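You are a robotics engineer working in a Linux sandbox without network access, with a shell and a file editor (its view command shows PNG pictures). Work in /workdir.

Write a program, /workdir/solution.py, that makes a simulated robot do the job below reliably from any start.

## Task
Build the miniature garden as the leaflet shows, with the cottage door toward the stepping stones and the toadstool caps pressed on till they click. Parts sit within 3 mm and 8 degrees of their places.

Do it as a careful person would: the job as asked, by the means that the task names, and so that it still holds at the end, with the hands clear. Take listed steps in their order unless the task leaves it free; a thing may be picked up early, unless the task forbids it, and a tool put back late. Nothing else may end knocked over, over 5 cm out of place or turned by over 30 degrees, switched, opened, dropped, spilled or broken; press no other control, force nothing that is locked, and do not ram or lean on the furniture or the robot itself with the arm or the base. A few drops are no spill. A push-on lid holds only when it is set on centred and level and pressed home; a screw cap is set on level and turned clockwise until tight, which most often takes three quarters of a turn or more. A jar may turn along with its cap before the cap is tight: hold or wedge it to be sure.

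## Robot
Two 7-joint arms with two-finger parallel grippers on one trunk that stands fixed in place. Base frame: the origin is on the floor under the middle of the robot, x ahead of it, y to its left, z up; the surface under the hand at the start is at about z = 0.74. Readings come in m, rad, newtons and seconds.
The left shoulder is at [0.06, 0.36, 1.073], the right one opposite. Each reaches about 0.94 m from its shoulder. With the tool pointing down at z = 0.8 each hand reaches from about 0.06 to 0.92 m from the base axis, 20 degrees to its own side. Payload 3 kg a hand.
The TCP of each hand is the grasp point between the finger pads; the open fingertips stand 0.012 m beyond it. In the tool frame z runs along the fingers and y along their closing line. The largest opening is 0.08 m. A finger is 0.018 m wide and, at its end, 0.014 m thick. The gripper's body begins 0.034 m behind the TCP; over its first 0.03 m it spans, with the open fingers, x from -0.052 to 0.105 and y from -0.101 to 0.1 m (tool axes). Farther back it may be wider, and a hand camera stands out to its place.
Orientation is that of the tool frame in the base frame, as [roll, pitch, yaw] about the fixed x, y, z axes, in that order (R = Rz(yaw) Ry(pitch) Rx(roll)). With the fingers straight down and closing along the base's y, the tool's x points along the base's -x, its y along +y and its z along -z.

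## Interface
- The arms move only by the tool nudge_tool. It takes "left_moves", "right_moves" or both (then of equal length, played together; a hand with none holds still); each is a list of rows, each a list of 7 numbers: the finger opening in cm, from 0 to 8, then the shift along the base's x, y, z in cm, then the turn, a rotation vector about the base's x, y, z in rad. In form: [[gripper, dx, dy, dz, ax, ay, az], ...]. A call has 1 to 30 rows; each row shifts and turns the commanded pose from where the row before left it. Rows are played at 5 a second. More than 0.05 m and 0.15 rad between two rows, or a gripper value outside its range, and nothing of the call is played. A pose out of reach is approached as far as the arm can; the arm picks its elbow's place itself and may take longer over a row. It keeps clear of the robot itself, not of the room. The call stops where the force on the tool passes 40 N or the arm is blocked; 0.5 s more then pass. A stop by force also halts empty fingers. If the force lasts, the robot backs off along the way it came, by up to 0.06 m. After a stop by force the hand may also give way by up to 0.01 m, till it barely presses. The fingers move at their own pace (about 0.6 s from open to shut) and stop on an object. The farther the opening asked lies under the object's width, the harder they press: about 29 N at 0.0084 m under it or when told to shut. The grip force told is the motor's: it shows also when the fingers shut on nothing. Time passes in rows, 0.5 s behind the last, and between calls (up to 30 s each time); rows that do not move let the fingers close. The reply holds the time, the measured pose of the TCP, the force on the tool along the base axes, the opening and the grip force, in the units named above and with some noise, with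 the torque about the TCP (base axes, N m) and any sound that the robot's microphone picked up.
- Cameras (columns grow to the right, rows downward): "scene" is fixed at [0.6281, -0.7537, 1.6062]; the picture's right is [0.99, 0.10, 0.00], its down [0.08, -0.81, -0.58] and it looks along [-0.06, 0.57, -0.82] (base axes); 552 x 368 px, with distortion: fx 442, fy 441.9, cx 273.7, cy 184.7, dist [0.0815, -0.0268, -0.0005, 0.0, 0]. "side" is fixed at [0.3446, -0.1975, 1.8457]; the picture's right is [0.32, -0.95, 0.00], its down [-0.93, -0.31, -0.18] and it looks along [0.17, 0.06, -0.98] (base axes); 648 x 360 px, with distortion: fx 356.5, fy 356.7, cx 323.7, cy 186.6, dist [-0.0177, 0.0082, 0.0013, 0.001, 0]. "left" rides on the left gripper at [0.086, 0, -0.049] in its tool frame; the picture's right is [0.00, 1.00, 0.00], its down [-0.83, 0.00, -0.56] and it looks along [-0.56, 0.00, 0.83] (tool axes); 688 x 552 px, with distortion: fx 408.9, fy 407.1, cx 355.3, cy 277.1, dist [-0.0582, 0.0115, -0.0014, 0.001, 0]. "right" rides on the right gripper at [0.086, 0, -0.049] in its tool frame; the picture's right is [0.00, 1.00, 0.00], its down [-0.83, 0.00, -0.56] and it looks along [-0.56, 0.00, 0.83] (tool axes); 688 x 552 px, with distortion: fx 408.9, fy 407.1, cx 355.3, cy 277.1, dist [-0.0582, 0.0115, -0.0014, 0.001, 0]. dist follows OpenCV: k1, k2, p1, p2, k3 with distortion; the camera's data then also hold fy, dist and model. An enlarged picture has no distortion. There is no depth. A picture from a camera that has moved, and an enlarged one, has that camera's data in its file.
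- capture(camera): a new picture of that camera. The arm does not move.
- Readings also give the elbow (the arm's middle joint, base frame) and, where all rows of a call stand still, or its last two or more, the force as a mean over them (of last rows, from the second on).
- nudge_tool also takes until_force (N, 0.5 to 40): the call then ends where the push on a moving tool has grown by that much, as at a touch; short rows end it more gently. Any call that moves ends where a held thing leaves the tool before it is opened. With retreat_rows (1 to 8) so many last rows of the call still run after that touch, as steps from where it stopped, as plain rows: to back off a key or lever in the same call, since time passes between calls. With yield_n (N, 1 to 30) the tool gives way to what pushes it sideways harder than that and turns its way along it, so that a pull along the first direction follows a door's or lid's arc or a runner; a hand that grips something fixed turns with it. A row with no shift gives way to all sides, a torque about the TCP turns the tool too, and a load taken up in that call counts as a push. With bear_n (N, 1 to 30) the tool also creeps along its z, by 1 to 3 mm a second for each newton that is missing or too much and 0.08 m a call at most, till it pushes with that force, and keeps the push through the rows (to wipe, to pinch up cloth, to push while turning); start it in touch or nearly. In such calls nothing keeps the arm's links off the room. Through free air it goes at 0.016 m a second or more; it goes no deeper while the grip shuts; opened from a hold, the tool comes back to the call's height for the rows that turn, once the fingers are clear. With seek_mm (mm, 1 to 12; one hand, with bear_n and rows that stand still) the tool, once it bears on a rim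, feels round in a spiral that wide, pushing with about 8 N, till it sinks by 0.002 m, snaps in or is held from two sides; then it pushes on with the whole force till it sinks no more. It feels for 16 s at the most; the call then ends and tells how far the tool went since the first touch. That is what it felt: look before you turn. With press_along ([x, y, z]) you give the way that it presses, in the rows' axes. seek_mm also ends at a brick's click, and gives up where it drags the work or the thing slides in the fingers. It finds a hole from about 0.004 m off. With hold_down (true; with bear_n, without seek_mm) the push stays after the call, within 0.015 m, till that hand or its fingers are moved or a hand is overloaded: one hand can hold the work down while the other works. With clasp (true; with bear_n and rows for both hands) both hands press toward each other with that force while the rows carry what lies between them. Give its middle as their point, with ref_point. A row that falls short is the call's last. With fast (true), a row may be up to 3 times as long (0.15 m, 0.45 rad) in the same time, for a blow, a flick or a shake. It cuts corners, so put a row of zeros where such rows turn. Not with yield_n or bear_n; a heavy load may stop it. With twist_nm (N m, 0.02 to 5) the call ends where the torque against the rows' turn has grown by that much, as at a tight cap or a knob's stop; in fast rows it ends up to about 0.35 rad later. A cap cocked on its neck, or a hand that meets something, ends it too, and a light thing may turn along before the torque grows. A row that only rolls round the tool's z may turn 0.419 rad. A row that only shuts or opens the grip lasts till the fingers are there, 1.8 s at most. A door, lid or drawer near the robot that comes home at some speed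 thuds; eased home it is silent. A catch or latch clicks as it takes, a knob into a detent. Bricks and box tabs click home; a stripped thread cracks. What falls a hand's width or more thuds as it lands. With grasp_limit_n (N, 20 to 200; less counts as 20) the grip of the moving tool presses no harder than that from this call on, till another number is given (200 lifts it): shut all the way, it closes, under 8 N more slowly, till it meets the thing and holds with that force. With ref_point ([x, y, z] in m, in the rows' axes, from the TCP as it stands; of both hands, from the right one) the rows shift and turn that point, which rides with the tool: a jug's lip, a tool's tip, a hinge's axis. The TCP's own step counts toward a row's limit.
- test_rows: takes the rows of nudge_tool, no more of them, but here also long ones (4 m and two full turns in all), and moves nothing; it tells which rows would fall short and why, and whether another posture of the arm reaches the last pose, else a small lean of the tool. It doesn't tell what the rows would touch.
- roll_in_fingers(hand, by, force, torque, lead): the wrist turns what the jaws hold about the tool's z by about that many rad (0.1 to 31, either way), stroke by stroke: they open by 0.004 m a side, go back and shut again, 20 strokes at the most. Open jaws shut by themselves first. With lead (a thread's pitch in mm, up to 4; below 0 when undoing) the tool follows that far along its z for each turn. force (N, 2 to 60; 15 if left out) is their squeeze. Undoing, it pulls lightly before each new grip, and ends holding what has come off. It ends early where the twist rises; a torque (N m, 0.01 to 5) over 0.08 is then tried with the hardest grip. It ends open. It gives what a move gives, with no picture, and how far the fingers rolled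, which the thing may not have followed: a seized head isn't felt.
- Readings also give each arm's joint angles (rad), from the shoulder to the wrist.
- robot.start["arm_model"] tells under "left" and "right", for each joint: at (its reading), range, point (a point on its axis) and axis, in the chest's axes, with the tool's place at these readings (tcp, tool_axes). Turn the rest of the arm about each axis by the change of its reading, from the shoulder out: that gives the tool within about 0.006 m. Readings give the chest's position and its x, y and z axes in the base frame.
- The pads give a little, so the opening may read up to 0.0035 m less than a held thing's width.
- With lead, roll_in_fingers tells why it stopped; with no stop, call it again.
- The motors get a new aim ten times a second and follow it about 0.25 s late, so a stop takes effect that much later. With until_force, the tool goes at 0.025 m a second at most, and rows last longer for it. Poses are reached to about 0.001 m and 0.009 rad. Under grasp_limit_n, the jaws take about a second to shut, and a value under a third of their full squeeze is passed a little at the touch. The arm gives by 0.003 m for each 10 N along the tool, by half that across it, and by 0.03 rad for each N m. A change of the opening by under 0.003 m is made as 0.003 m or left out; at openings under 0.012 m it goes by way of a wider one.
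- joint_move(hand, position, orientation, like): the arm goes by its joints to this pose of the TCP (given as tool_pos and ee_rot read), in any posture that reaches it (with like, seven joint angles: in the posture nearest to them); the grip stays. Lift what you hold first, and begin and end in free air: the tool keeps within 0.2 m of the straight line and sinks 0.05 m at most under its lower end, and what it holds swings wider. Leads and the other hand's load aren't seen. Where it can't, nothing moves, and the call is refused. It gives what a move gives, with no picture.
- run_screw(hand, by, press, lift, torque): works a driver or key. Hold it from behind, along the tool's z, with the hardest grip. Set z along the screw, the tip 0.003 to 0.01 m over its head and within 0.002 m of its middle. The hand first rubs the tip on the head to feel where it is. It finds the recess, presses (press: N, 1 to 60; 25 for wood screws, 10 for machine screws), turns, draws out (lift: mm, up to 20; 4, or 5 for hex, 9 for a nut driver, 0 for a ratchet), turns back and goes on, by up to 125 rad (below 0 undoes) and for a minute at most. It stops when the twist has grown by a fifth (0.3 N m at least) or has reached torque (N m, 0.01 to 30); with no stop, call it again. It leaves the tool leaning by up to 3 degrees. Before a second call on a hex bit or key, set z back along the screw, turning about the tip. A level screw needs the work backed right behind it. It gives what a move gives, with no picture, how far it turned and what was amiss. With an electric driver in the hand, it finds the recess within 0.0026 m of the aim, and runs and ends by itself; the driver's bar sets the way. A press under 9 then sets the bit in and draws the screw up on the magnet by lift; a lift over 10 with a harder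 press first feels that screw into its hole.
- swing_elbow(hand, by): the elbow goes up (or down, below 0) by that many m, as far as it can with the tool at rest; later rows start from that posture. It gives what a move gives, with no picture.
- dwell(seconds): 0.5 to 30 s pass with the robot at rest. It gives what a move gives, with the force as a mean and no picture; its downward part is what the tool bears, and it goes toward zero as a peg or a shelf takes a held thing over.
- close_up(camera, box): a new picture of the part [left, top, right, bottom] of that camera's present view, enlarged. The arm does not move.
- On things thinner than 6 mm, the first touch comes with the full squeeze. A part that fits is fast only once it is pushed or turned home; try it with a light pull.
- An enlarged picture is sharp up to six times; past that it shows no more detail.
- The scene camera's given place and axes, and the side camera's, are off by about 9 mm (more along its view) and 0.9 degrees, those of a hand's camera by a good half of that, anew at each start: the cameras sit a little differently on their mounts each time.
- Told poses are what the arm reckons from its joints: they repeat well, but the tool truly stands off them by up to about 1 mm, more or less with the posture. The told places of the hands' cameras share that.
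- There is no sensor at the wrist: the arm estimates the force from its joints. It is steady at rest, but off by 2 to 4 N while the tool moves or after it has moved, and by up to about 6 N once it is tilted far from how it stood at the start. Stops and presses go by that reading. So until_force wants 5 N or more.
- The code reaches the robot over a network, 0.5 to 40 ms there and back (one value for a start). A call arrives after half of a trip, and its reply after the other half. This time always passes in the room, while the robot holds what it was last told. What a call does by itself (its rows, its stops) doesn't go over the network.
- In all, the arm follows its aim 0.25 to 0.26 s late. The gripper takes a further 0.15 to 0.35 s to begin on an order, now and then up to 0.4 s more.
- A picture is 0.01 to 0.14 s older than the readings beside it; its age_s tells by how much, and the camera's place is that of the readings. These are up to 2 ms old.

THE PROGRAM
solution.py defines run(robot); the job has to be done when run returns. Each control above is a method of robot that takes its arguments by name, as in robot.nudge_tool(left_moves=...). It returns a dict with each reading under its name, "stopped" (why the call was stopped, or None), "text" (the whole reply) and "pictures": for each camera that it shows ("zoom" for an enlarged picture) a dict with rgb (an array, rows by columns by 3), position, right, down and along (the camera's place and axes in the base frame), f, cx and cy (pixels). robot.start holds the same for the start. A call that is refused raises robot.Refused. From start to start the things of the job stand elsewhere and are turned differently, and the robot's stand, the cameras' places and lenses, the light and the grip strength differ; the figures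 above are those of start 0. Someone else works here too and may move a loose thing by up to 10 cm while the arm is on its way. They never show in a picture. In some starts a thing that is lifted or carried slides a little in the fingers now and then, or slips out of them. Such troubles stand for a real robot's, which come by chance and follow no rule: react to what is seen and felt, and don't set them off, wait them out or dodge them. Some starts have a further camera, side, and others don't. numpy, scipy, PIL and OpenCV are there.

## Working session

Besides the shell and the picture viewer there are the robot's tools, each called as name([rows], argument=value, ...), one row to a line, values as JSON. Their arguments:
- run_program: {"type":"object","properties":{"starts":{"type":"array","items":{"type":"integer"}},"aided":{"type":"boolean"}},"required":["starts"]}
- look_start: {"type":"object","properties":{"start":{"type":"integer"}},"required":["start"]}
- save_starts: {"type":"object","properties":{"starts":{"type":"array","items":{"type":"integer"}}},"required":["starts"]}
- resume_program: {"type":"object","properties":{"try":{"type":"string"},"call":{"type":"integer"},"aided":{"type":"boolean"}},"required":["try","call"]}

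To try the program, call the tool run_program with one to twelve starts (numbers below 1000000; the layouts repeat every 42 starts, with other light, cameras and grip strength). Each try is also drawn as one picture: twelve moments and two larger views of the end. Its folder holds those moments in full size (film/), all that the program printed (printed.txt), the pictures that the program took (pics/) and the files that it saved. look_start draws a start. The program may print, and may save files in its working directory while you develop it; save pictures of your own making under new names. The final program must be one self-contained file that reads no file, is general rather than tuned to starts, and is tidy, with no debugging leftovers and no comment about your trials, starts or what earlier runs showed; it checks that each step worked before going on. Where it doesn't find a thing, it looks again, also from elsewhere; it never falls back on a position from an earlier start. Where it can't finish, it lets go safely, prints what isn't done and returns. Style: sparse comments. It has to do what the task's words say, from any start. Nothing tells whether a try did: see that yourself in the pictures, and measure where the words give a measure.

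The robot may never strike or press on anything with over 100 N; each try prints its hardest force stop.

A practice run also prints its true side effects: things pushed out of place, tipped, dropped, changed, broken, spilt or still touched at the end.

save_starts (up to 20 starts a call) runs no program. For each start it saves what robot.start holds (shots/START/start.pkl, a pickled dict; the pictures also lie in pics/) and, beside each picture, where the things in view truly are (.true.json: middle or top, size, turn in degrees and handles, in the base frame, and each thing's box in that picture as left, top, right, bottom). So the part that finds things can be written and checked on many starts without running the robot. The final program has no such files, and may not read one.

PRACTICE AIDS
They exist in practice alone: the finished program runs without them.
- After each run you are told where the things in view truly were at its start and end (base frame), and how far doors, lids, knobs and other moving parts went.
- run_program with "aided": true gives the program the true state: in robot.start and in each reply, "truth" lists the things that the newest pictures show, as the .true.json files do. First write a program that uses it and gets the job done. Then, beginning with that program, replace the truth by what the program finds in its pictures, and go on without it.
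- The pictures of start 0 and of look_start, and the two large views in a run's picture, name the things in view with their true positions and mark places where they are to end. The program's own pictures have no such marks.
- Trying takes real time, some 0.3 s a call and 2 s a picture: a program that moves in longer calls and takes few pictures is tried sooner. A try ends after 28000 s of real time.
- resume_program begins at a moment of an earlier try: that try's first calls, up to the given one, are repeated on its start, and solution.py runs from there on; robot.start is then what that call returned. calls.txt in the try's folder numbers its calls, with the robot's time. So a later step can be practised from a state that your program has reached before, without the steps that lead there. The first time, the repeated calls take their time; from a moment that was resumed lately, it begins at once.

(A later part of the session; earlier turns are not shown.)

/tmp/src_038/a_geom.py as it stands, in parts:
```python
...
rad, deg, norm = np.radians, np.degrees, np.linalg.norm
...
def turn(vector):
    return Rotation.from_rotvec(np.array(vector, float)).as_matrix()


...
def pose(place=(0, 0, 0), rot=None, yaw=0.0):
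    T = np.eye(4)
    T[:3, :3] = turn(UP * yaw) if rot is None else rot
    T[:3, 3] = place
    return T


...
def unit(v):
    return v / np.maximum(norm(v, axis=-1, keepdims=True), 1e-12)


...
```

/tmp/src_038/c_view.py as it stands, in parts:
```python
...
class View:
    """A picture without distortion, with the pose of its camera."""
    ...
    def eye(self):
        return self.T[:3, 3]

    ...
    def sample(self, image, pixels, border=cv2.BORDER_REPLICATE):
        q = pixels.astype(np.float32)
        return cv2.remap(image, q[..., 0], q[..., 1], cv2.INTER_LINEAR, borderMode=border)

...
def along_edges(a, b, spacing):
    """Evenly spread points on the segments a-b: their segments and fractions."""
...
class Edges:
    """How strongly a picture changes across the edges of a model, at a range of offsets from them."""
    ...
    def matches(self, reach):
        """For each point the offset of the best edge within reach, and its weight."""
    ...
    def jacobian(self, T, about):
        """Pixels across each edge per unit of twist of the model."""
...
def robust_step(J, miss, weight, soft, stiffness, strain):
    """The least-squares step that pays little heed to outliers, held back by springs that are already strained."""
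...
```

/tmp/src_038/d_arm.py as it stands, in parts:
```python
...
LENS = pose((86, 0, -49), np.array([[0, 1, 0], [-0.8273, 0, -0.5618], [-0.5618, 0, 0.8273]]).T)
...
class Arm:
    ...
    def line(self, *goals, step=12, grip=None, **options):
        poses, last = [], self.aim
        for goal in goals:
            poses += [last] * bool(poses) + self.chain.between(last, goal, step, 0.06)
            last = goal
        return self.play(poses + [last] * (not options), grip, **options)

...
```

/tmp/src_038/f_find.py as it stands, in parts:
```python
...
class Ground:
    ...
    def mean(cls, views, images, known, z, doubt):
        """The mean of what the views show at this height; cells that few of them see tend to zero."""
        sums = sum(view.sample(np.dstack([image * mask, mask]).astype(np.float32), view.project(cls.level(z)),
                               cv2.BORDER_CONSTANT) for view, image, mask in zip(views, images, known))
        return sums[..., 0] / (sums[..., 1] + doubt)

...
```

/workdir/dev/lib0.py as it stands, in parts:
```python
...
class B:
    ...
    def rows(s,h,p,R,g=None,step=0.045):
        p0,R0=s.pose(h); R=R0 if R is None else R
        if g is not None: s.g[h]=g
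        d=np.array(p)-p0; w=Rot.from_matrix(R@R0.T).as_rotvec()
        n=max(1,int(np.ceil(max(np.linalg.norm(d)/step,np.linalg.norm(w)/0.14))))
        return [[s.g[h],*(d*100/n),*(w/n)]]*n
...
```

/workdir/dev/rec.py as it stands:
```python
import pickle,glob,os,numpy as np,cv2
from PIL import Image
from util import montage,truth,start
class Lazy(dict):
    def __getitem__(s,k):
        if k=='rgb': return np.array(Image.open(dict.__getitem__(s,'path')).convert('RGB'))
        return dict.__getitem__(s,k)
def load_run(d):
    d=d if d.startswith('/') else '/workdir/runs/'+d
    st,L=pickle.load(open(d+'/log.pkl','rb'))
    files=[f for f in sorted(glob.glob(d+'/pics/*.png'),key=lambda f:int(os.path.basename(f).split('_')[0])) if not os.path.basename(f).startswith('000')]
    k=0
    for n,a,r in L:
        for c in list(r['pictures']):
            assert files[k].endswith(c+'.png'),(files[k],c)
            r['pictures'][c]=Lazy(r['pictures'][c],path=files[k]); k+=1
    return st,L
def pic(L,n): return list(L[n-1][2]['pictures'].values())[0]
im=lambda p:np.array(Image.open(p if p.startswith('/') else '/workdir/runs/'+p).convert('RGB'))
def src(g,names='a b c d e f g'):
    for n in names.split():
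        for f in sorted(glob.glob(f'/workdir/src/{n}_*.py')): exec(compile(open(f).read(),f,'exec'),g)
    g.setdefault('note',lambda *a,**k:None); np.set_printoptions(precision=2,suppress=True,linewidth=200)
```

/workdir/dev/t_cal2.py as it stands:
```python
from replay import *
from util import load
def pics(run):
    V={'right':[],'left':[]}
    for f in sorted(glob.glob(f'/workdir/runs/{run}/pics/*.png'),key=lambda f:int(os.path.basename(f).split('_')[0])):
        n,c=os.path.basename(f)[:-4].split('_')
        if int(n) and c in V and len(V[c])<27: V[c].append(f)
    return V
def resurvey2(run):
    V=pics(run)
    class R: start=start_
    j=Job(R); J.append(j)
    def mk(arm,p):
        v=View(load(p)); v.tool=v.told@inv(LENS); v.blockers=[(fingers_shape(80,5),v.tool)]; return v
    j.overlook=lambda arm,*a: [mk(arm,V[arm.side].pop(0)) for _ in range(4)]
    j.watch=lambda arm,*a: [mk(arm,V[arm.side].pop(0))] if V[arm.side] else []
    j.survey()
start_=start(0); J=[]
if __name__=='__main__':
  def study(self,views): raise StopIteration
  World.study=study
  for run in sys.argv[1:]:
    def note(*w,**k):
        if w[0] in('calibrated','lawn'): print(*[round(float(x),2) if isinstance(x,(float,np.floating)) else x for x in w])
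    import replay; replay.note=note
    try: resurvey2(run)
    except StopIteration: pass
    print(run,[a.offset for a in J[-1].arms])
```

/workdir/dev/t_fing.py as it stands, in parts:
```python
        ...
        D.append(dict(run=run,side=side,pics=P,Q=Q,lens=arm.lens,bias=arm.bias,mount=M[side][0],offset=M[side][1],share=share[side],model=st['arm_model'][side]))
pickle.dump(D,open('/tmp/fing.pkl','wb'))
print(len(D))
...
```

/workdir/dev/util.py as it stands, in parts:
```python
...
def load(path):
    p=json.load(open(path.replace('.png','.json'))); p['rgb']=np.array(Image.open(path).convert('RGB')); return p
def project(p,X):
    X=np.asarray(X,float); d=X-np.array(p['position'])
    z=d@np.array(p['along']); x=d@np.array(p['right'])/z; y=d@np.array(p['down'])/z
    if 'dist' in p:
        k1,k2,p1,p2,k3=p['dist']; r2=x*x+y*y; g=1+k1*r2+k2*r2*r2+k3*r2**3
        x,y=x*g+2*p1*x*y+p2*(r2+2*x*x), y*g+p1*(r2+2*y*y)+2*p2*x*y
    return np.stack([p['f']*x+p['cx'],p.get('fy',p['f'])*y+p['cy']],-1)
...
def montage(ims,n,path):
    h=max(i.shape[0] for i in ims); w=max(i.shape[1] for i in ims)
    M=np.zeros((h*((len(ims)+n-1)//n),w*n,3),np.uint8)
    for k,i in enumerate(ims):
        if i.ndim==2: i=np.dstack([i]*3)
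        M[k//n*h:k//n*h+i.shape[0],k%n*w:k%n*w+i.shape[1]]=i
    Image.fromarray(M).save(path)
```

View /tmp/m_f.png

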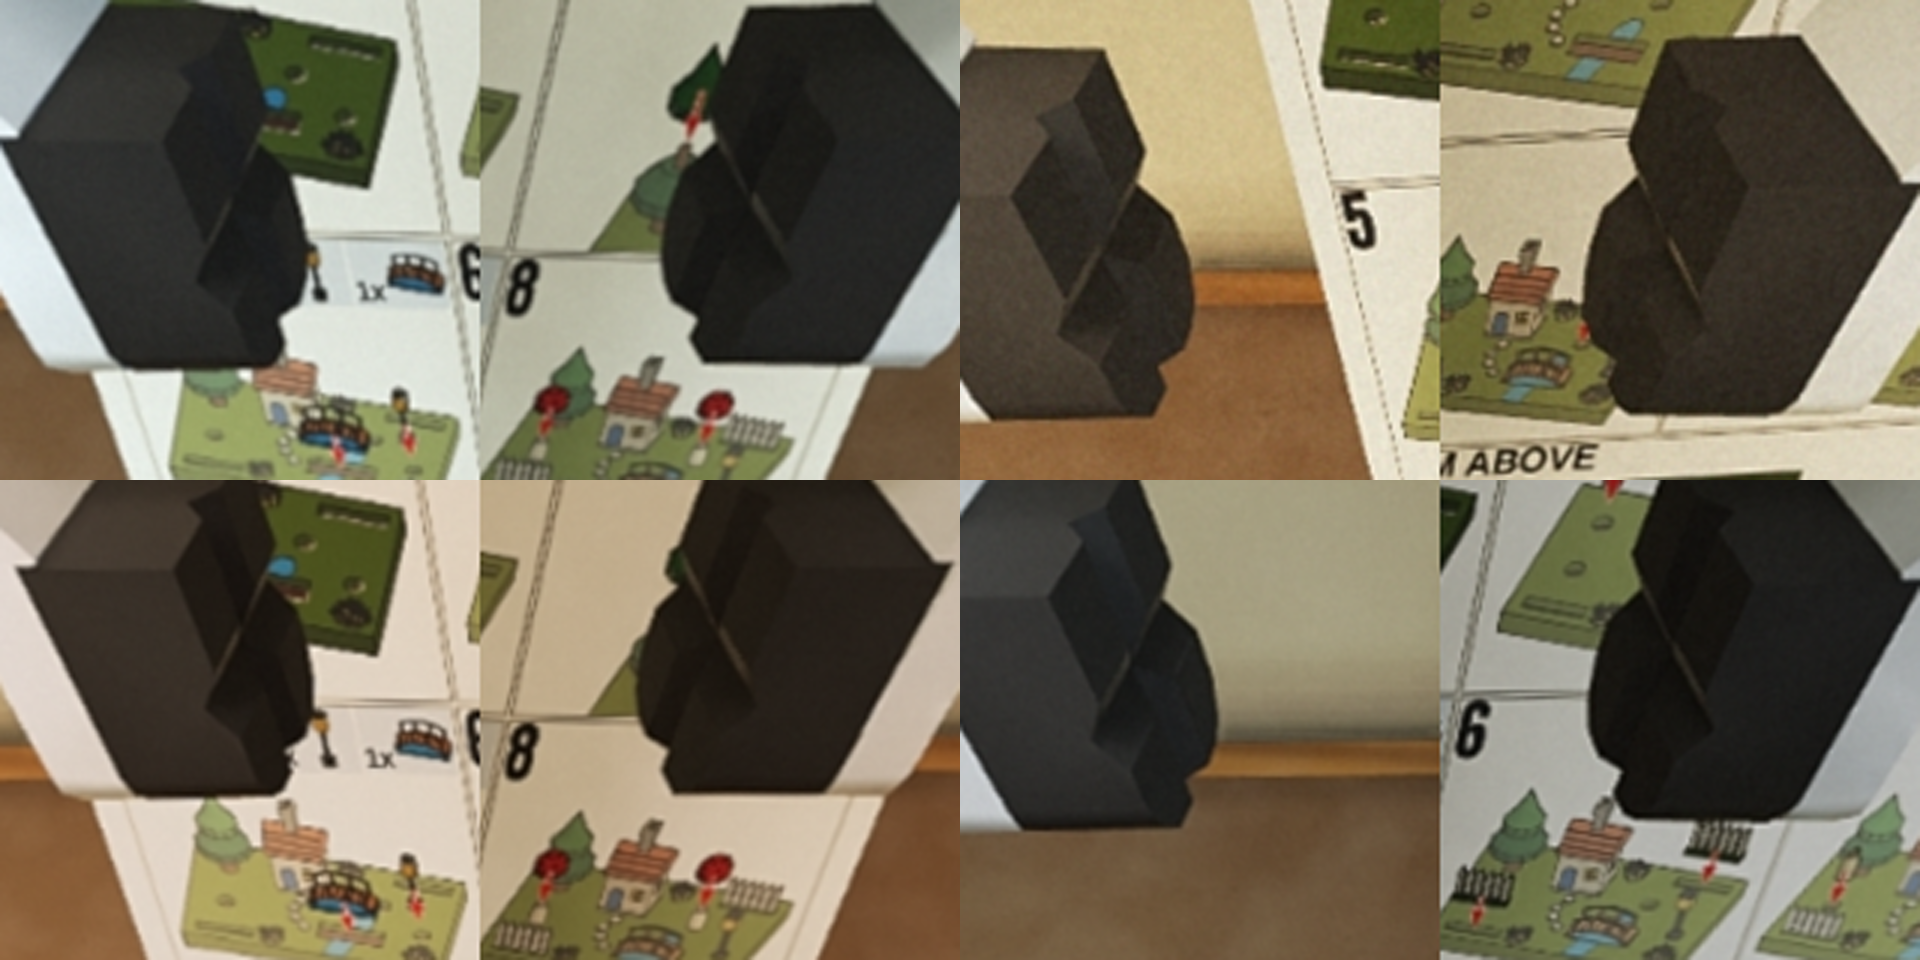

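```bash
cd /workdir/dev; cat > t_fing2.py <<'EOF'
from replay import *
from util import load
D=pickle.load(open('/tmp/fing.pkl','rb')); V=[]
for d in D:
    vs=[View(Lazy(p)) for p in d['pics']]
    v=vs[0]; v.rgb=np.median([u.rgb for u in vs],0).astype(np.uint8)
    lens=pose(np.median([q[2][:3,3] for q in d['Q'][4:]],0)); lens[:3,:3]=Rotation.from_matrix([q[2][:3,:3] for q in d['Q']]).mean().as_matrix()
    V.append((v.rgb,v.f,v.centre,lens,d['mount'],d['share'],d['run'],d['side']))
pickle.dump(V,open('/tmp/fing2.pkl','wb'))
y=np.arange(-65,65,.1); z=np.arange(-15,20,.1); ims=[]
for x in (5,9,13):
    P=np.stack(np.broadcast_arrays(x,y[None],z[:,None]),-1); S=0
    for rgb,f,c,lens,mount,share,run,side in V:
        v.rgb,v.f,v.centre,v.T=rgb,f,c,lens@mount
        S=S+v.sample(rgb,v.project(P)).astype(float)/len(V)
    i=np.clip(S*1.5,0,255).astype(np.uint8)
    for t in range(-60,61,10): cv2.line(i,((t+65)*10,0),((t+65)*10,12),(255,0,0),1); cv2.putText(i,str(t),((t+65)*10,24),0,.4,(255,0,0))
    for t in range(-10,20,5): cv2.line(i,(640,(t+15)*10),(660,(t+15)*10),(255,0,0),1); cv2.putText(i,str(t),(665,(t+15)*10),0,.4,(255,0,0))
    ims.append(i)
montage(ims,1,'/tmp/m_f.png')
EOF
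python3 t_fing2.py
```

```text
(no output)
```

View /tmp/m_f.png

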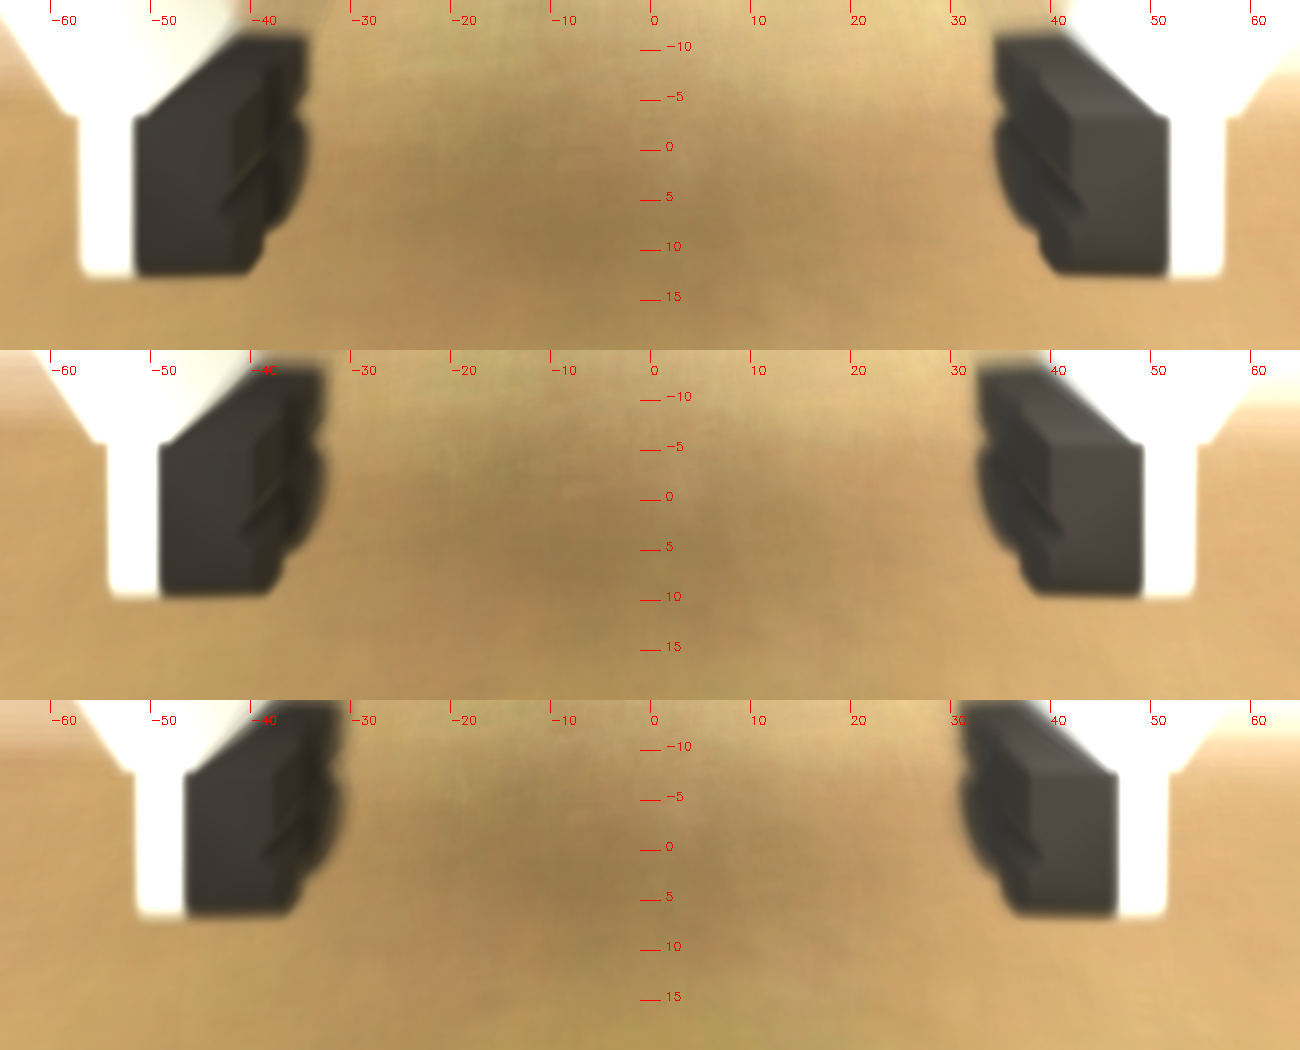

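```bash
cd /workdir/dev; cat > t_fing3.py <<'EOF'
from t_cal2 import *
V=pickle.load(open('/tmp/fing2.pkl','rb'))
def pad_edges_(Y=49.2,Z=9.8,X=9):
    a=np.array([(X,Y,-4.5),(X,Y-1,Z),(X,-Y+9,Z),(X,-Y,Z-1.5)]); b=np.array([(X,Y,Z-1.5),(X,Y-9,Z),(X,-Y+1,Z),(X,-Y,-4.5)])
    k,part=along_edges(a,b,0.5)
    return k,(lambda eye:(a[k]+(b-a)[k]*part[:,None],unit(b-a)[k],None))
def measure(v,E):
    k,e=E; v.blockers=[]
    f=Edges(v,np.eye(4),e,3.0); miss,w=f.matches(2.5)
    kk=k if len(k)==len(miss) else None
    J=-f.jacobian(np.eye(4),v.eye)@np.kron(np.eye(2),v.T[:3,:3])
    t=robust_step(J[:,:3],miss,w,1.0,np.full(3,1e-4),np.zeros(3))
    t=t+robust_step(J[:,:3],miss-J[:,:3]@t,w,0.5,np.full(3,1e-4),np.zeros(3))
    r=miss-J[:,:3]@t
    return t,np.mean(abs(r)<0.8),[np.median(miss[kk==j])/f.scale for j in range(4)] if kk is not None else [np.nan]*4,f
v=View(Lazy(pickle.load(open('/tmp/fing.pkl','rb'))[0]['pics'][0])); rows=[]
for rgb,f,c,lens,mount,share,run,side in V:
    v.rgb,v.f,v.centre,v.T=rgb,f,c,lens@mount
    t,q,m,f=measure(v,pad_edges_()); rows.append(np.r_[t,q,m,share,mount[:3,3],side=='left'])
    if norm(t)>1.0 or q<.8: print(run,side,t,round(q,2),share)
R=np.array(rows); print('mean',np.nanmean(R,0)); print('std ',np.nanstd(R,0)); print(np.nanpercentile(R,[0,5,95,100],axis=0))
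for s in (0,1): print(s,R[R[:,-1]==s][:,:3].mean(0),R[R[:,-1]==s][:,:3].std(0))
print('regress t on mount',np.linalg.lstsq(np.c_[R[:,9:12],np.ones(len(R))],R[:,:3],rcond=None)[0].T.round(3).tolist())
for side,mount in (('right',pose((2.32,-5.78,-1.2),turn(np.array([2.69,4.41,3.17])/1000))),('left',pose((5.71,-2.16,5.56),turn(np.array([3.9,-11.05,-11.61])/1000)))):
    vs=[View(load(p)) for p in pics('040_start168')[side][:9]]; v=vs[0]; v.rgb=np.median([u.rgb for u in vs],0).astype(np.uint8); v.T=LENS@mount
    print('168',side,measure(v,pad_edges_())[:3])
EOF
python3 t_fing3.py | sed 's/np.float64//g'
```

```text
022_start133 right [-0.83  0.19  0.85] 0.81 0.94
022_start96 left [-0.3  -0.7   0.73] 1.0 0.94
024_start64 left [0.9  0.13 0.96] 0.81 0.93
024_start65 right [-0.97 -0.31  0.8 ] 0.94 0.96
026_start64 left [0.23 0.13 0.47] 0.7 0.91
029_start34 left [ 0.37 -0.46  1.25] 0.98 0.97
030_start41 right [-0.3  -0.33  1.05] 1.0 0.99
032_start13 right [-0.07 -0.6   1.01] 0.99 0.96
032_start17 right [-0.61 -0.48  0.83] 0.99 0.96
032_start54 right [-0.2  -0.42  1.01] 0.99 0.98
032_start54 left [-0.11 -0.15  1.02] 1.0 0.96
mean [-0.08 -0.03  0.41  0.98  0.19 -0.17 -0.14  0.05  0.96 -0.23 -0.09  0.1   0.5 ]
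std  [0.29 0.3  0.34 0.04 0.3  0.35 0.34 0.31 0.02 3.02 2.87 6.5  0.5 ]
[[ -0.97  -0.7   -0.31   0.7   -0.55  -0.97  -0.97  -0.73   0.83  -8.14  -6.01 -16.19   0.  ]
 [ -0.46  -0.55  -0.11   0.9   -0.28  -0.74  -0.73  -0.39   0.92  -5.09  -4.97 -13.2    0.  ]
 [  0.37   0.43   0.93   1.     0.62   0.38   0.4    0.57   0.99   4.85   4.49   8.65   1.  ]
 [  0.9    0.74   1.25   1.     1.08   0.63   0.58   1.22   0.99   6.77   5.72  12.71   1.  ]]
0 [-0.16 -0.02  0.45] [0.28 0.28 0.34]
1 [ 0.   -0.05  0.38] [0.28 0.31 0.33]
regress t on mount [[-0.018, -0.012, 0.013, -0.083], [-0.001, -0.016, 0.013, -0.035], [0.011, 0.03, -0.02, 0.422]]
168 right (array([ 0.42, -0.38,  0.37]), (1.0), [(-0.45454475060593064), (-0.6284783261658355), (-0.3690854467008629), (0.33497423285050754)])
168 left (array([-0.65,  2.38,  2.04]), (0.7349397590361446), [(2.246216196199767), (2.311776993257709), (1.3767535834839333), (1.4235320750603593)])
```

```bash
cd /workdir/dev; cat >> t_fing3.py <<'EOF'
for name,lf in (('lens',lambda l:l),('LENS',lambda l:LENS),('shift only',lambda l:pose(l[:3,3],LENS[:3,:3])),('turn only',lambda l:pose(LENS[:3,3],l[:3,:3]))):
    R=[]
    for rgb,f,c,lens,mount,share,run,side in V:
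        v.rgb,v.f,v.centre,v.T=rgb,f,c,lf(lens)@mount
        R.append(measure(v,pad_edges_(49.4,9.9))[0])
    print(name,np.mean(R,0),np.std(R,0))
EOF
python3 t_fing3.py | tail -4; sed -n 1,30p ../src/a_geom.py; grep -n "def twisted" -A6 ../src/a_geom.py; sed -n 1,12p ../src/d_arm.py
```

```text
lens [-0.08 -0.21  0.12] [0.29 0.3  0.32]
LENS [-0.05 -0.19  0.35] [0.26 0.26 0.78]
shift only [-0.06 -0.16  0.1 ] [0.3  0.27 0.32]
turn only [-0.06 -0.24  0.37] [0.25 0.29 0.79]
"""Builds the miniature garden. All lengths are in mm; poses are 4 x 4 matrices in the robot's base frame."""
import collections
import contextlib
import itertools

import cv2
import numpy as np
from scipy.ndimage import binary_erosion, binary_opening, label, maximum_filter1d
from scipy.spatial import ConvexHull, cKDTree
from scipy.spatial.transform import Rotation

rad, deg, norm = np.radians, np.degrees, np.linalg.norm
UP = np.array([0.0, 0.0, 1.0])


# ---------------------------------------------------------------- geometry

def turn(vector):
    return Rotation.from_rotvec(np.array(vector, float)).as_matrix()


def turn_of(matrix):
    return Rotation.from_matrix(matrix[:3, :3]).as_rotvec()


def pose(place=(0, 0, 0), rot=None, yaw=0.0):
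    T = np.eye(4)
    T[:3, :3] = turn(UP * yaw) if rot is None else rot
    T[:3, 3] = place
    return T
45:def twisted(T, twist, about):
46-    R = turn(twist[3:])
47-    return pose(about + R @ (T[:3, 3] - about) + twist[:3], R @ T[:3, :3])
48-
49-
50-def distances(poses, T):
51-    """How far each pose is from T, a radian counting about as much as 100 mm."""


# ---------------------------------------------------------------- arms

DOWN = np.diag([-1.0, 1.0, -1.0])
LENS = pose((86, 0, -49), np.array([[0, 1, 0], [-0.8273, 0, -0.5618], [-0.5618, 0, 0.8273]]).T)
LENS[:3, :3] = Rotation.from_matrix(LENS[:3, :3]).as_matrix()
PAD_AHEAD = 3.6
PAD = np.array(list(itertools.product(np.linspace(-7.5, 7.5, 6), [0], PAD_AHEAD + np.linspace(-7.5, 7.5, 6))))
# Boxes in the right tool's frame (x, y, z ranges); a finger's y counts outward from its pad's face.
FINGER = np.array([[pm(9), (0, 14), (-5, 12)], [pm(10), (8, 21), (-14, -5)], [pm(10.5), (13, 26.5), (-34, -14)]])
BODY = np.array([[pm(21), pm(103), (-60, -34)], [pm(27), pm(105), (-128, -60)], [(-53, -20), pm(18), (-81, -43)],
```

```bash
cd /workdir; ls; ls src dev; wc -l src/*.py solution.py; cmp solution.py /tmp/final_038.py && echo same
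```

```text
dev
pics
runs
shots
solution.py
src
start0
dev:
ba0.py
build.py
cal0.pkl
calls.py
ed.py
ends.py
errs.py
feas.py
lib0.py
lint.py
meas.py
mk_sv.py
mk_sv2.py
mounts.pkl
old_job.py
parts0.py
pinches.py
rec.py
replay.py
shim.py
short.py
stat.py
stat2.py
stat3.py
sv.py
t1.py
t_body.py
t_c15.py
t_c18.py
t_cal.py
t_cal2.py
t_cal3.py
t_cal4.py
t_col.py
t_conf.py
t_conf2.py
t_det.py
t_det2.py
t_det3.py
t_f8.py
t_false.py
t_far.py
t_far2.py
t_far3.py
t_far4.py
t_far5.py
t_far6.py
t_far7.py
t_fing.py
t_fing2.py
t_fing3.py
t_grip.py
t_hard.py
t_hard2.py
t_hard3.py
t_hard4.py
t_hue.py
t_lens.py
t_lie.py
t_load.py
t_m15.py
t_new.py
t_out.py
t_pass.py
t_pass2.py
t_pass3.py
t_plan.py
t_probe.py
t_probe2.py
t_r14.py
t_route.py
t_seat.py
t_seat2.py
t_seat3.py
t_seatmc.py
t_slips.py
t_stem.py
t_tilt.py
t_ver.py
t_weak.py
util.py
x_draw.py
x_drop.py
x_fence.py
x_only.py
x_pinch.py
x_probe.py
x_survey.py

src:
a_geom.py
b_kit.py
c_view.py
d_arm.py
e_plan.py
f_find.py
g_world.py
h_job.py
   146 src/a_geom.py
   179 src/b_kit.py
   236 src/c_view.py
   326 src/d_arm.py
   254 src/e_plan.py
   271 src/f_find.py
   213 src/g_world.py
   641 src/h_job.py
  2239 solution.py
  4505 total
same
```

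```bash
cd /workdir; cat src/c_view.py; cat dev/t_fing3.py; cat dev/t_cal2.py
```

```text
# ---------------------------------------------------------------- pictures

class View:
    """A picture without distortion, with the pose of its camera."""

    def __init__(self, picture, mount=np.eye(4), offset=0):
        self.rgb, self.f = np.ascontiguousarray(picture["rgb"]), float(picture["f"])
        self.centre = np.array([picture["cx"], picture["cy"]], float)
        self.size = np.array(self.rgb.shape[1::-1])
        self.valid = np.ones(self.rgb.shape[:2], bool)
        if picture.get("dist") is not None:
            lens = [np.array([[self.f, 0, self.centre[0]], [0, fy, self.centre[1]], [0, 0, 1]])
                    for fy in (picture.get("fy", self.f), self.f)]
            u, v = cv2.initUndistortRectifyMap(lens[0], np.array(picture["dist"], float), None, lens[1],
                                               tuple(map(int, self.size)), cv2.CV_32FC1)
            self.rgb = cv2.remap(self.rgb, u, v, cv2.INTER_CUBIC, borderMode=cv2.BORDER_REPLICATE)
            self.valid = (u > 0) & (v > 0) & (u < self.size[0] - 1) & (v < self.size[1] - 1)
        axes = np.array([picture["right"], picture["down"], picture["along"]], float).T
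        self.told = pose(np.array(picture["position"]) * 1000 + offset, Rotation.from_matrix(axes).as_matrix())
        self.T = self.told @ mount
        self.blockers = []

    @property
    def eye(self):
        return self.T[:3, 3]

    def project(self, points):
        p = carry(inv(self.T), points)
        return p[..., :2] / np.maximum(p[..., 2:], 1.0) * self.f + self.centre

    def rays(self, pixels):
        p = (np.asarray(pixels, float) - self.centre) / self.f
        return unit(np.concatenate([p, np.ones_like(p[..., :1])], -1) @ self.T[:3, :3].T)

    def on_level(self, pixels, z):
        d = self.rays(pixels)
        return self.eye + d * (z - self.eye[2]) / np.minimum(d[..., 2:], -1e-3)

    def inside(self, pixels, margin=2):
        return ((pixels > margin) & (pixels < self.size - 1 - margin)).all(-1)

    def sample(self, image, pixels, border=cv2.BORDER_REPLICATE):
        q = pixels.astype(np.float32)
        return cv2.remap(image, q[..., 0], q[..., 1], cv2.INTER_LINEAR, borderMode=border)

    def pixels(self):
        return np.stack(np.meshgrid(*map(np.arange, self.size)), -1)

    def covered(self, things, grow):
        """A mask of the pixels that show the things, grown by so many pixels."""
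        rays = self.rays(self.pixels()[1::3, 1::3])
        mask = np.zeros(rays.shape[:2], np.uint8)
        for shape, T in things:
            depth = shape.cast(carry(inv(T), self.eye), rays.reshape(-1, 3) @ T[:3, :3])[0]
            mask |= np.isfinite(depth).reshape(mask.shape)
        mask = cv2.resize(mask, tuple(map(int, self.size)), interpolation=cv2.INTER_NEAREST)
        return cv2.dilate(mask, np.ones((2 * grow + 1,) * 2)) > 0

    def unhidden(self, points, others=()):
        rays, far = unit(points - self.eye), norm(points - self.eye, axis=1)
        seen = np.ones(len(points), bool)
        for shape, T in [*self.blockers, *others]:
            seen &= shape.cast(carry(inv(T), self.eye), rays @ T[:3, :3])[0] > far - 0.5
        return seen


def along_edges(a, b, spacing):
    """Evenly spread points on the segments a-b: their segments and fractions."""
    length = norm(b - a, axis=1)
    total = np.cumsum(length)
    at = np.arange(spacing / 2, total[-1], spacing)
    k = np.searchsorted(total, at)
    return k, 1 - (total[k] - at) / length[k]


def outline(shape, eye, spacing):
    """Points and tangents of the edges of a shape that show from the eye."""
    front = shape.sides[..., :3] @ eye + shape.sides[..., 3] > 0
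    sharp = (shape.sides[:, 0, :3] * shape.sides[:, 1, :3]).sum(1) < 0.75
    ends = shape.ends[(front[:, 0] != front[:, 1]) | (front.all(1) & sharp)]
    k, part = along_edges(shape.points[ends[:, 0]], shape.points[ends[:, 1]], spacing)
    a, b = shape.points[ends[k, 0]], shape.points[ends[k, 1]]
    points, tangents = a + (b - a) * part[:, None], unit(b - a)
    across = np.cross(unit(points - eye), tangents)
    far = norm(points - eye, axis=1)
    (d0, s0, n0), (d1, s1, n1) = [shape.cast(eye, unit(points + e * unit(across) - eye)) for e in (0.1, -0.1)]
    d0, d1 = np.minimum(d0 - far, 1e3), np.minimum(d1 - far, 1e3)
    differ = (shape.materials[s0] != shape.materials[s1]) | ((n0 * n1).sum(1) < 0.75) | (abs(d0 - d1) > 5)
    keep = differ & (abs(np.minimum(d0, d1)) < 5) & (norm(across, axis=1) > 0.3)
    return points[keep], tangents[keep], None


def lawn_edges(filled=()):
    """The edges of the lawn, running with the grass on their left, as a function like outline."""
    def rectangle(x, y, a, b):
        return np.array([(-a, -b, 0), (-a, b, 0), (a, b, 0), (a, -b, 0)]) / 2 + (x, y, LAWN)

    loops = [rectangle(0, 0, 260, 170)[::-1]]
    loops += [ring(8.5, LAWN)[::-1] + (*hole, 0) for hole in HOLES if hole not in filled]
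    loops += [rectangle(*slot) for slot in SLOTS if slot[:2] not in filled]
    a, b = np.vstack(loops), np.vstack([np.roll(loop, -1, 0) for loop in loops])
    k, part = along_edges(a, b, 2.0)
    points, tangents = a[k] + (b - a)[k] * part[:, None], unit(b - a)[k]
    return lambda eye: (points, tangents, np.array([-0.2, -1, 0]))


class Edges:
    """How strongly a picture changes across the edges of a model, at a range of offsets from them."""
    STEPS = 20

    def __init__(self, view, T, edges, reach, others=()):
        local, tangents, colour = edges(carry(inv(T), view.eye))
        points, tangents = carry(T, local), tangents @ T[:3, :3].T
        pixels = view.project(points)
        way = unit(view.project(points + 0.1 * tangents) - pixels)
        self.scale = view.f / np.median(carry(inv(view.T), points)[:, 2])
        self.step = max(reach * self.scale / self.STEPS, 0.35)
        self.offsets = np.arange(-self.STEPS, self.STEPS + 1) * self.step
        keep = view.inside(pixels, 3) & view.unhidden(points, others)
        self.view, self.local, self.pixels, way = view, local[keep], pixels[keep], way[keep]
        self.normals = np.c_[-way[:, 1], way[:, 0]]
        self.strength, self.grain = np.zeros((len(way), len(self.offsets))), 1.0
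        if not keep.any():
            return
        image = cv2.GaussianBlur(view.rgb.astype(np.float32), (0, 0), max(0.6, 0.7 * self.step))
        grid = self.pixels[:, None] + self.offsets[:, None] * self.normals[:, None]
        slide = max(1.0, 0.3 * self.scale) * way[:, None]
        profile = sum(view.sample(image, grid + s * slide) for s in (-1, 0, 1)) / 3
        change = np.gradient(profile, axis=1) * max(1.0, 1.0 / self.step)
        change *= 120 / (40 + profile.mean((1, 2), keepdims=True))
        self.strength = norm(change, axis=2) if colour is None else np.maximum(change @ colour, 0)
        self.grain = max(np.percentile(norm(change, axis=2), 30), 1.0)

    def trust(self, strength):
        return 1 - 1 / (1 + (strength / (3 * self.grain)) ** 2)

    def matches(self, reach):
        """For each point the offset of the best edge within reach, and its weight."""
        s, reach = self.strength, max(reach * self.scale, 1.5)
        peak = np.zeros_like(s)
        peak[:, 1:-1] = s[:, 1:-1] * ((s[:, 1:-1] >= s[:, :-2]) & (s[:, 1:-1] > s[:, 2:]))
        k = (np.sqrt(peak) * np.exp(-(self.offsets / reach) ** 2) * (abs(self.offsets) <= reach)).argmax(1)
        rows, k = np.arange(len(s)), np.clip(k, 1, s.shape[1] - 2)
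        a, b, c = s[rows, k - 1], s[rows, k], s[rows, k + 1]
        offset = self.offsets[k] + self.step * np.clip(0.5 * (a - c) / np.minimum(a - 2 * b + c, -1e-6), -0.5, 0.5)
        weight = self.trust(peak[rows, k]) * (abs(offset) <= reach)
        return offset, weight

    def jacobian(self, T, about):
        """Pixels across each edge per unit of twist of the model."""
        points = carry(T, self.local)
        p = carry(inv(self.view.T), points)
        g = np.c_[self.normals, -(self.normals * p[:, :2]).sum(1) / p[:, 2]] * self.view.f / p[:, 2:]
        g = g @ self.view.T[:3, :3].T
        return np.c_[g, np.cross(points - about, g)]


def robust_step(J, miss, weight, soft, stiffness, strain):
    """The least-squares step that pays little heed to outliers, held back by springs that are already strained."""
    step = np.zeros(J.shape[1])
    for _ in range(5):
        w = weight / soft ** 2 / (1 + ((miss - J @ step) / soft) ** 2) / 8
        step = np.linalg.solve(J.T @ (J * w[:, None]) + np.diag(stiffness), J.T @ (w * miss) - stiffness * strain)
    return step


def fit(views, edges, T, about, radius, spread, axes=np.eye(3), others=()):
    """Refines a pose on the edges in the views; returns it with the share of the edges that were found.

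    spread: how far off it may be, along and about the given axes through the point about.
    """
    if not views:
        return T, 0
    basis = np.kron(np.eye(2), axes) * spread
    size = np.multiply(spread, [1, 1, 1, radius, radius, radius])

    def scan(u, span):
        now, grid = twisted(T, basis @ u, about), np.zeros((11 ** 3, 6))
        grid[:, np.argsort(-size)[:3]] = list(itertools.product(np.linspace(-span, span, 11), repeat=3))
        score, count = np.zeros(len(grid)), 1
        for view in views:
            found = Edges(view, now, edges, 1.4 * span * size.max(), others)
            some = np.arange(0, len(found.local), len(found.local) // 250 + 1)
            at = np.rint(grid @ (found.jacobian(now, about)[some] @ basis).T / found.step).astype(int) + Edges.STEPS
            wide = maximum_filter1d(found.trust(found.strength[some]), 3)
            wide[:, [0, -1]] = 0
            score, count = score + wide[np.arange(len(some)), np.clip(at, 0, 2 * Edges.STEPS)].sum(1), count + len(some)
        return u + grid[np.argsort(0.005 * ((grid + u) ** 2).sum(1) - score / count)]

    def polish(u):
        for reach in (1.2, 0.8, 0.5):
            now = twisted(T, basis @ u, about)
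            found = [Edges(view, now, edges, reach * 1.2, others) for view in views]
            miss, weight = np.hstack([f.matches(reach) for f in found])
            scale = np.concatenate([np.full(len(f.local), f.scale) for f in found])
            J = np.vstack([f.jacobian(now, about) for f in found]) @ basis
            step = robust_step(J, miss, weight, np.maximum(0.4, scale * reach / 4), np.ones(6), u)
            u = u + step
        near = abs(miss - J @ step) < np.maximum(0.9, 0.3 * scale)
        return (weight * near).sum() / (len(miss) + 5) - 0.004 * u @ u, (np.sqrt(weight) * near).sum() / (len(miss) + 5), u

    guesses, ranked = [np.zeros(6)], scan(np.zeros(6), 2.5)
    for _ in range(2):
        guesses.append(scan(ranked[0], 0.8)[0] if size.max() > 1.5 else ranked[0])
        ranked = ranked[norm(ranked - ranked[0], axis=1) > 1.6]
    _, share, u = max(map(polish, guesses), key=lambda result: result[0])
    return twisted(T, basis @ u, about), share


def calibrate(views, seen, base, mount):
    """Finds how a hand's camera sits on its mount, together with the base's pose, from views of the empty base.

    seen: where the base appears to be in each view.
    """
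    edges, moved = lawn_edges(), np.zeros(10)
    stiffness = 1 / np.array([50, 50, 10, 1, 5, 5, 12, 0.012, 0.012, 0.012]) ** 2
    found = [Edges(view, T, edges, 2.4, [(SHRUBS, T)]) for view, T in zip(views, seen)]
    for reach, soft in ((2, 10), (2, 3), (2, 1.5), (2, 1), (1.2, 0.6), (0.8, 0.4), (0.8, 0.4)):
        if soft <= 1:
            found = [Edges(view, base, edges, 1.2 * reach, [(SHRUBS, base)]) for view in views]
        rows = []
        for view, f in zip(views, found):
            miss, weight = f.matches(reach)
            miss += ((f.pixels - view.project(carry(base, f.local))) * f.normals).sum(1)
            camera = -f.jacobian(base, view.eye) @ np.kron(np.eye(2), view.T[:3, :3])
            rows.append(np.c_[f.jacobian(base, base[:3, 3])[:, [0, 1, 2, 5]], camera, miss, weight])
        rows = np.vstack(rows)
        step = robust_step(rows[:, :10], rows[:, 10], rows[:, 11], soft, stiffness, moved)
        moved += step
        base = twisted(base, np.r_[step[:3], 0, 0, step[3]], base[:3, 3])
        mount = mount @ pose(step[4:7], turn(step[7:]))
        for view in views:
            view.T = view.told @ mount
    return base, mount, np.average(abs(rows[:, 10] - rows[:, :10] @ step) < 0.8, weights=rows[:, 11] + 0.1)
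from t_cal2 import *
V=pickle.load(open('/tmp/fing2.pkl','rb'))
def pad_edges_(Y=49.2,Z=9.8,X=9):
    a=np.array([(X,Y,-4.5),(X,Y-1,Z),(X,-Y+9,Z),(X,-Y,Z-1.5)]); b=np.array([(X,Y,Z-1.5),(X,Y-9,Z),(X,-Y+1,Z),(X,-Y,-4.5)])
    k,part=along_edges(a,b,0.5)
    return k,(lambda eye:(a[k]+(b-a)[k]*part[:,None],unit(b-a)[k],None))
def measure(v,E):
    k,e=E; v.blockers=[]
    f=Edges(v,np.eye(4),e,3.0); miss,w=f.matches(2.5)
    kk=k if len(k)==len(miss) else None
    J=-f.jacobian(np.eye(4),v.eye)@np.kron(np.eye(2),v.T[:3,:3])
    t=robust_step(J[:,:3],miss,w,1.0,np.full(3,1e-4),np.zeros(3))
    t=t+robust_step(J[:,:3],miss-J[:,:3]@t,w,0.5,np.full(3,1e-4),np.zeros(3))
    r=miss-J[:,:3]@t
    return t,np.mean(abs(r)<0.8),[np.median(miss[kk==j])/f.scale for j in range(4)] if kk is not None else [np.nan]*4,f
v=View(Lazy(pickle.load(open('/tmp/fing.pkl','rb'))[0]['pics'][0])); rows=[]
for rgb,f,c,lens,mount,share,run,side in V:
    v.rgb,v.f,v.centre,v.T=rgb,f,c,lens@mount
    t,q,m,f=measure(v,pad_edges_()); rows.append(np.r_[t,q,m,share,mount[:3,3],side=='left'])
    if norm(t)>1.0 or q<.8: print(run,side,t,round(q,2),share)
R=np.array(rows); print('mean',np.nanmean(R,0)); print('std ',np.nanstd(R,0)); print(np.nanpercentile(R,[0,5,95,100],axis=0))
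for s in (0,1): print(s,R[R[:,-1]==s][:,:3].mean(0),R[R[:,-1]==s][:,:3].std(0))
print('regress t on mount',np.linalg.lstsq(np.c_[R[:,9:12],np.ones(len(R))],R[:,:3],rcond=None)[0].T.round(3).tolist())
for side,mount in (('right',pose((2.32,-5.78,-1.2),turn(np.array([2.69,4.41,3.17])/1000))),('left',pose((5.71,-2.16,5.56),turn(np.array([3.9,-11.05,-11.61])/1000)))):
    vs=[View(load(p)) for p in pics('040_start168')[side][:9]]; v=vs[0]; v.rgb=np.median([u.rgb for u in vs],0).astype(np.uint8); v.T=LENS@mount
    print('168',side,measure(v,pad_edges_())[:3])
for name,lf in (('lens',lambda l:l),('LENS',lambda l:LENS),('shift only',lambda l:pose(l[:3,3],LENS[:3,:3])),('turn only',lambda l:pose(LENS[:3,3],l[:3,:3]))):
    R=[]
    for rgb,f,c,lens,mount,share,run,side in V:
        v.rgb,v.f,v.centre,v.T=rgb,f,c,lf(lens)@mount
        R.append(measure(v,pad_edges_(49.4,9.9))[0])
    print(name,np.mean(R,0),np.std(R,0))
from replay import *
from util import load
def pics(run):
    V={'right':[],'left':[]}
    for f in sorted(glob.glob(f'/workdir/runs/{run}/pics/*.png'),key=lambda f:int(os.path.basename(f).split('_')[0])):
        n,c=os.path.basename(f)[:-4].split('_')
        if int(n) and c in V and len(V[c])<27: V[c].append(f)
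    return V
def resurvey2(run):
    V=pics(run)
    class R: start=start_
    j=Job(R); J.append(j)
    def mk(arm,p):
        v=View(load(p)); v.tool=v.told@inv(LENS); v.blockers=[(fingers_shape(80,5),v.tool)]; return v
    j.overlook=lambda arm,*a: [mk(arm,V[arm.side].pop(0)) for _ in range(4)]
    j.watch=lambda arm,*a: [mk(arm,V[arm.side].pop(0))] if V[arm.side] else []
    j.survey()
start_=start(0); J=[]
if __name__=='__main__':
  def study(self,views): raise StopIteration
  World.study=study
  for run in sys.argv[1:]:
    def note(*w,**k):
        if w[0] in('calibrated','lawn'): print(*[round(float(x),2) if isinstance(x,(float,np.floating)) else x for x in w])
    import replay; replay.note=note
    try: resurvey2(run)
    except StopIteration: pass
    print(run,[a.offset for a in J[-1].arms])
```

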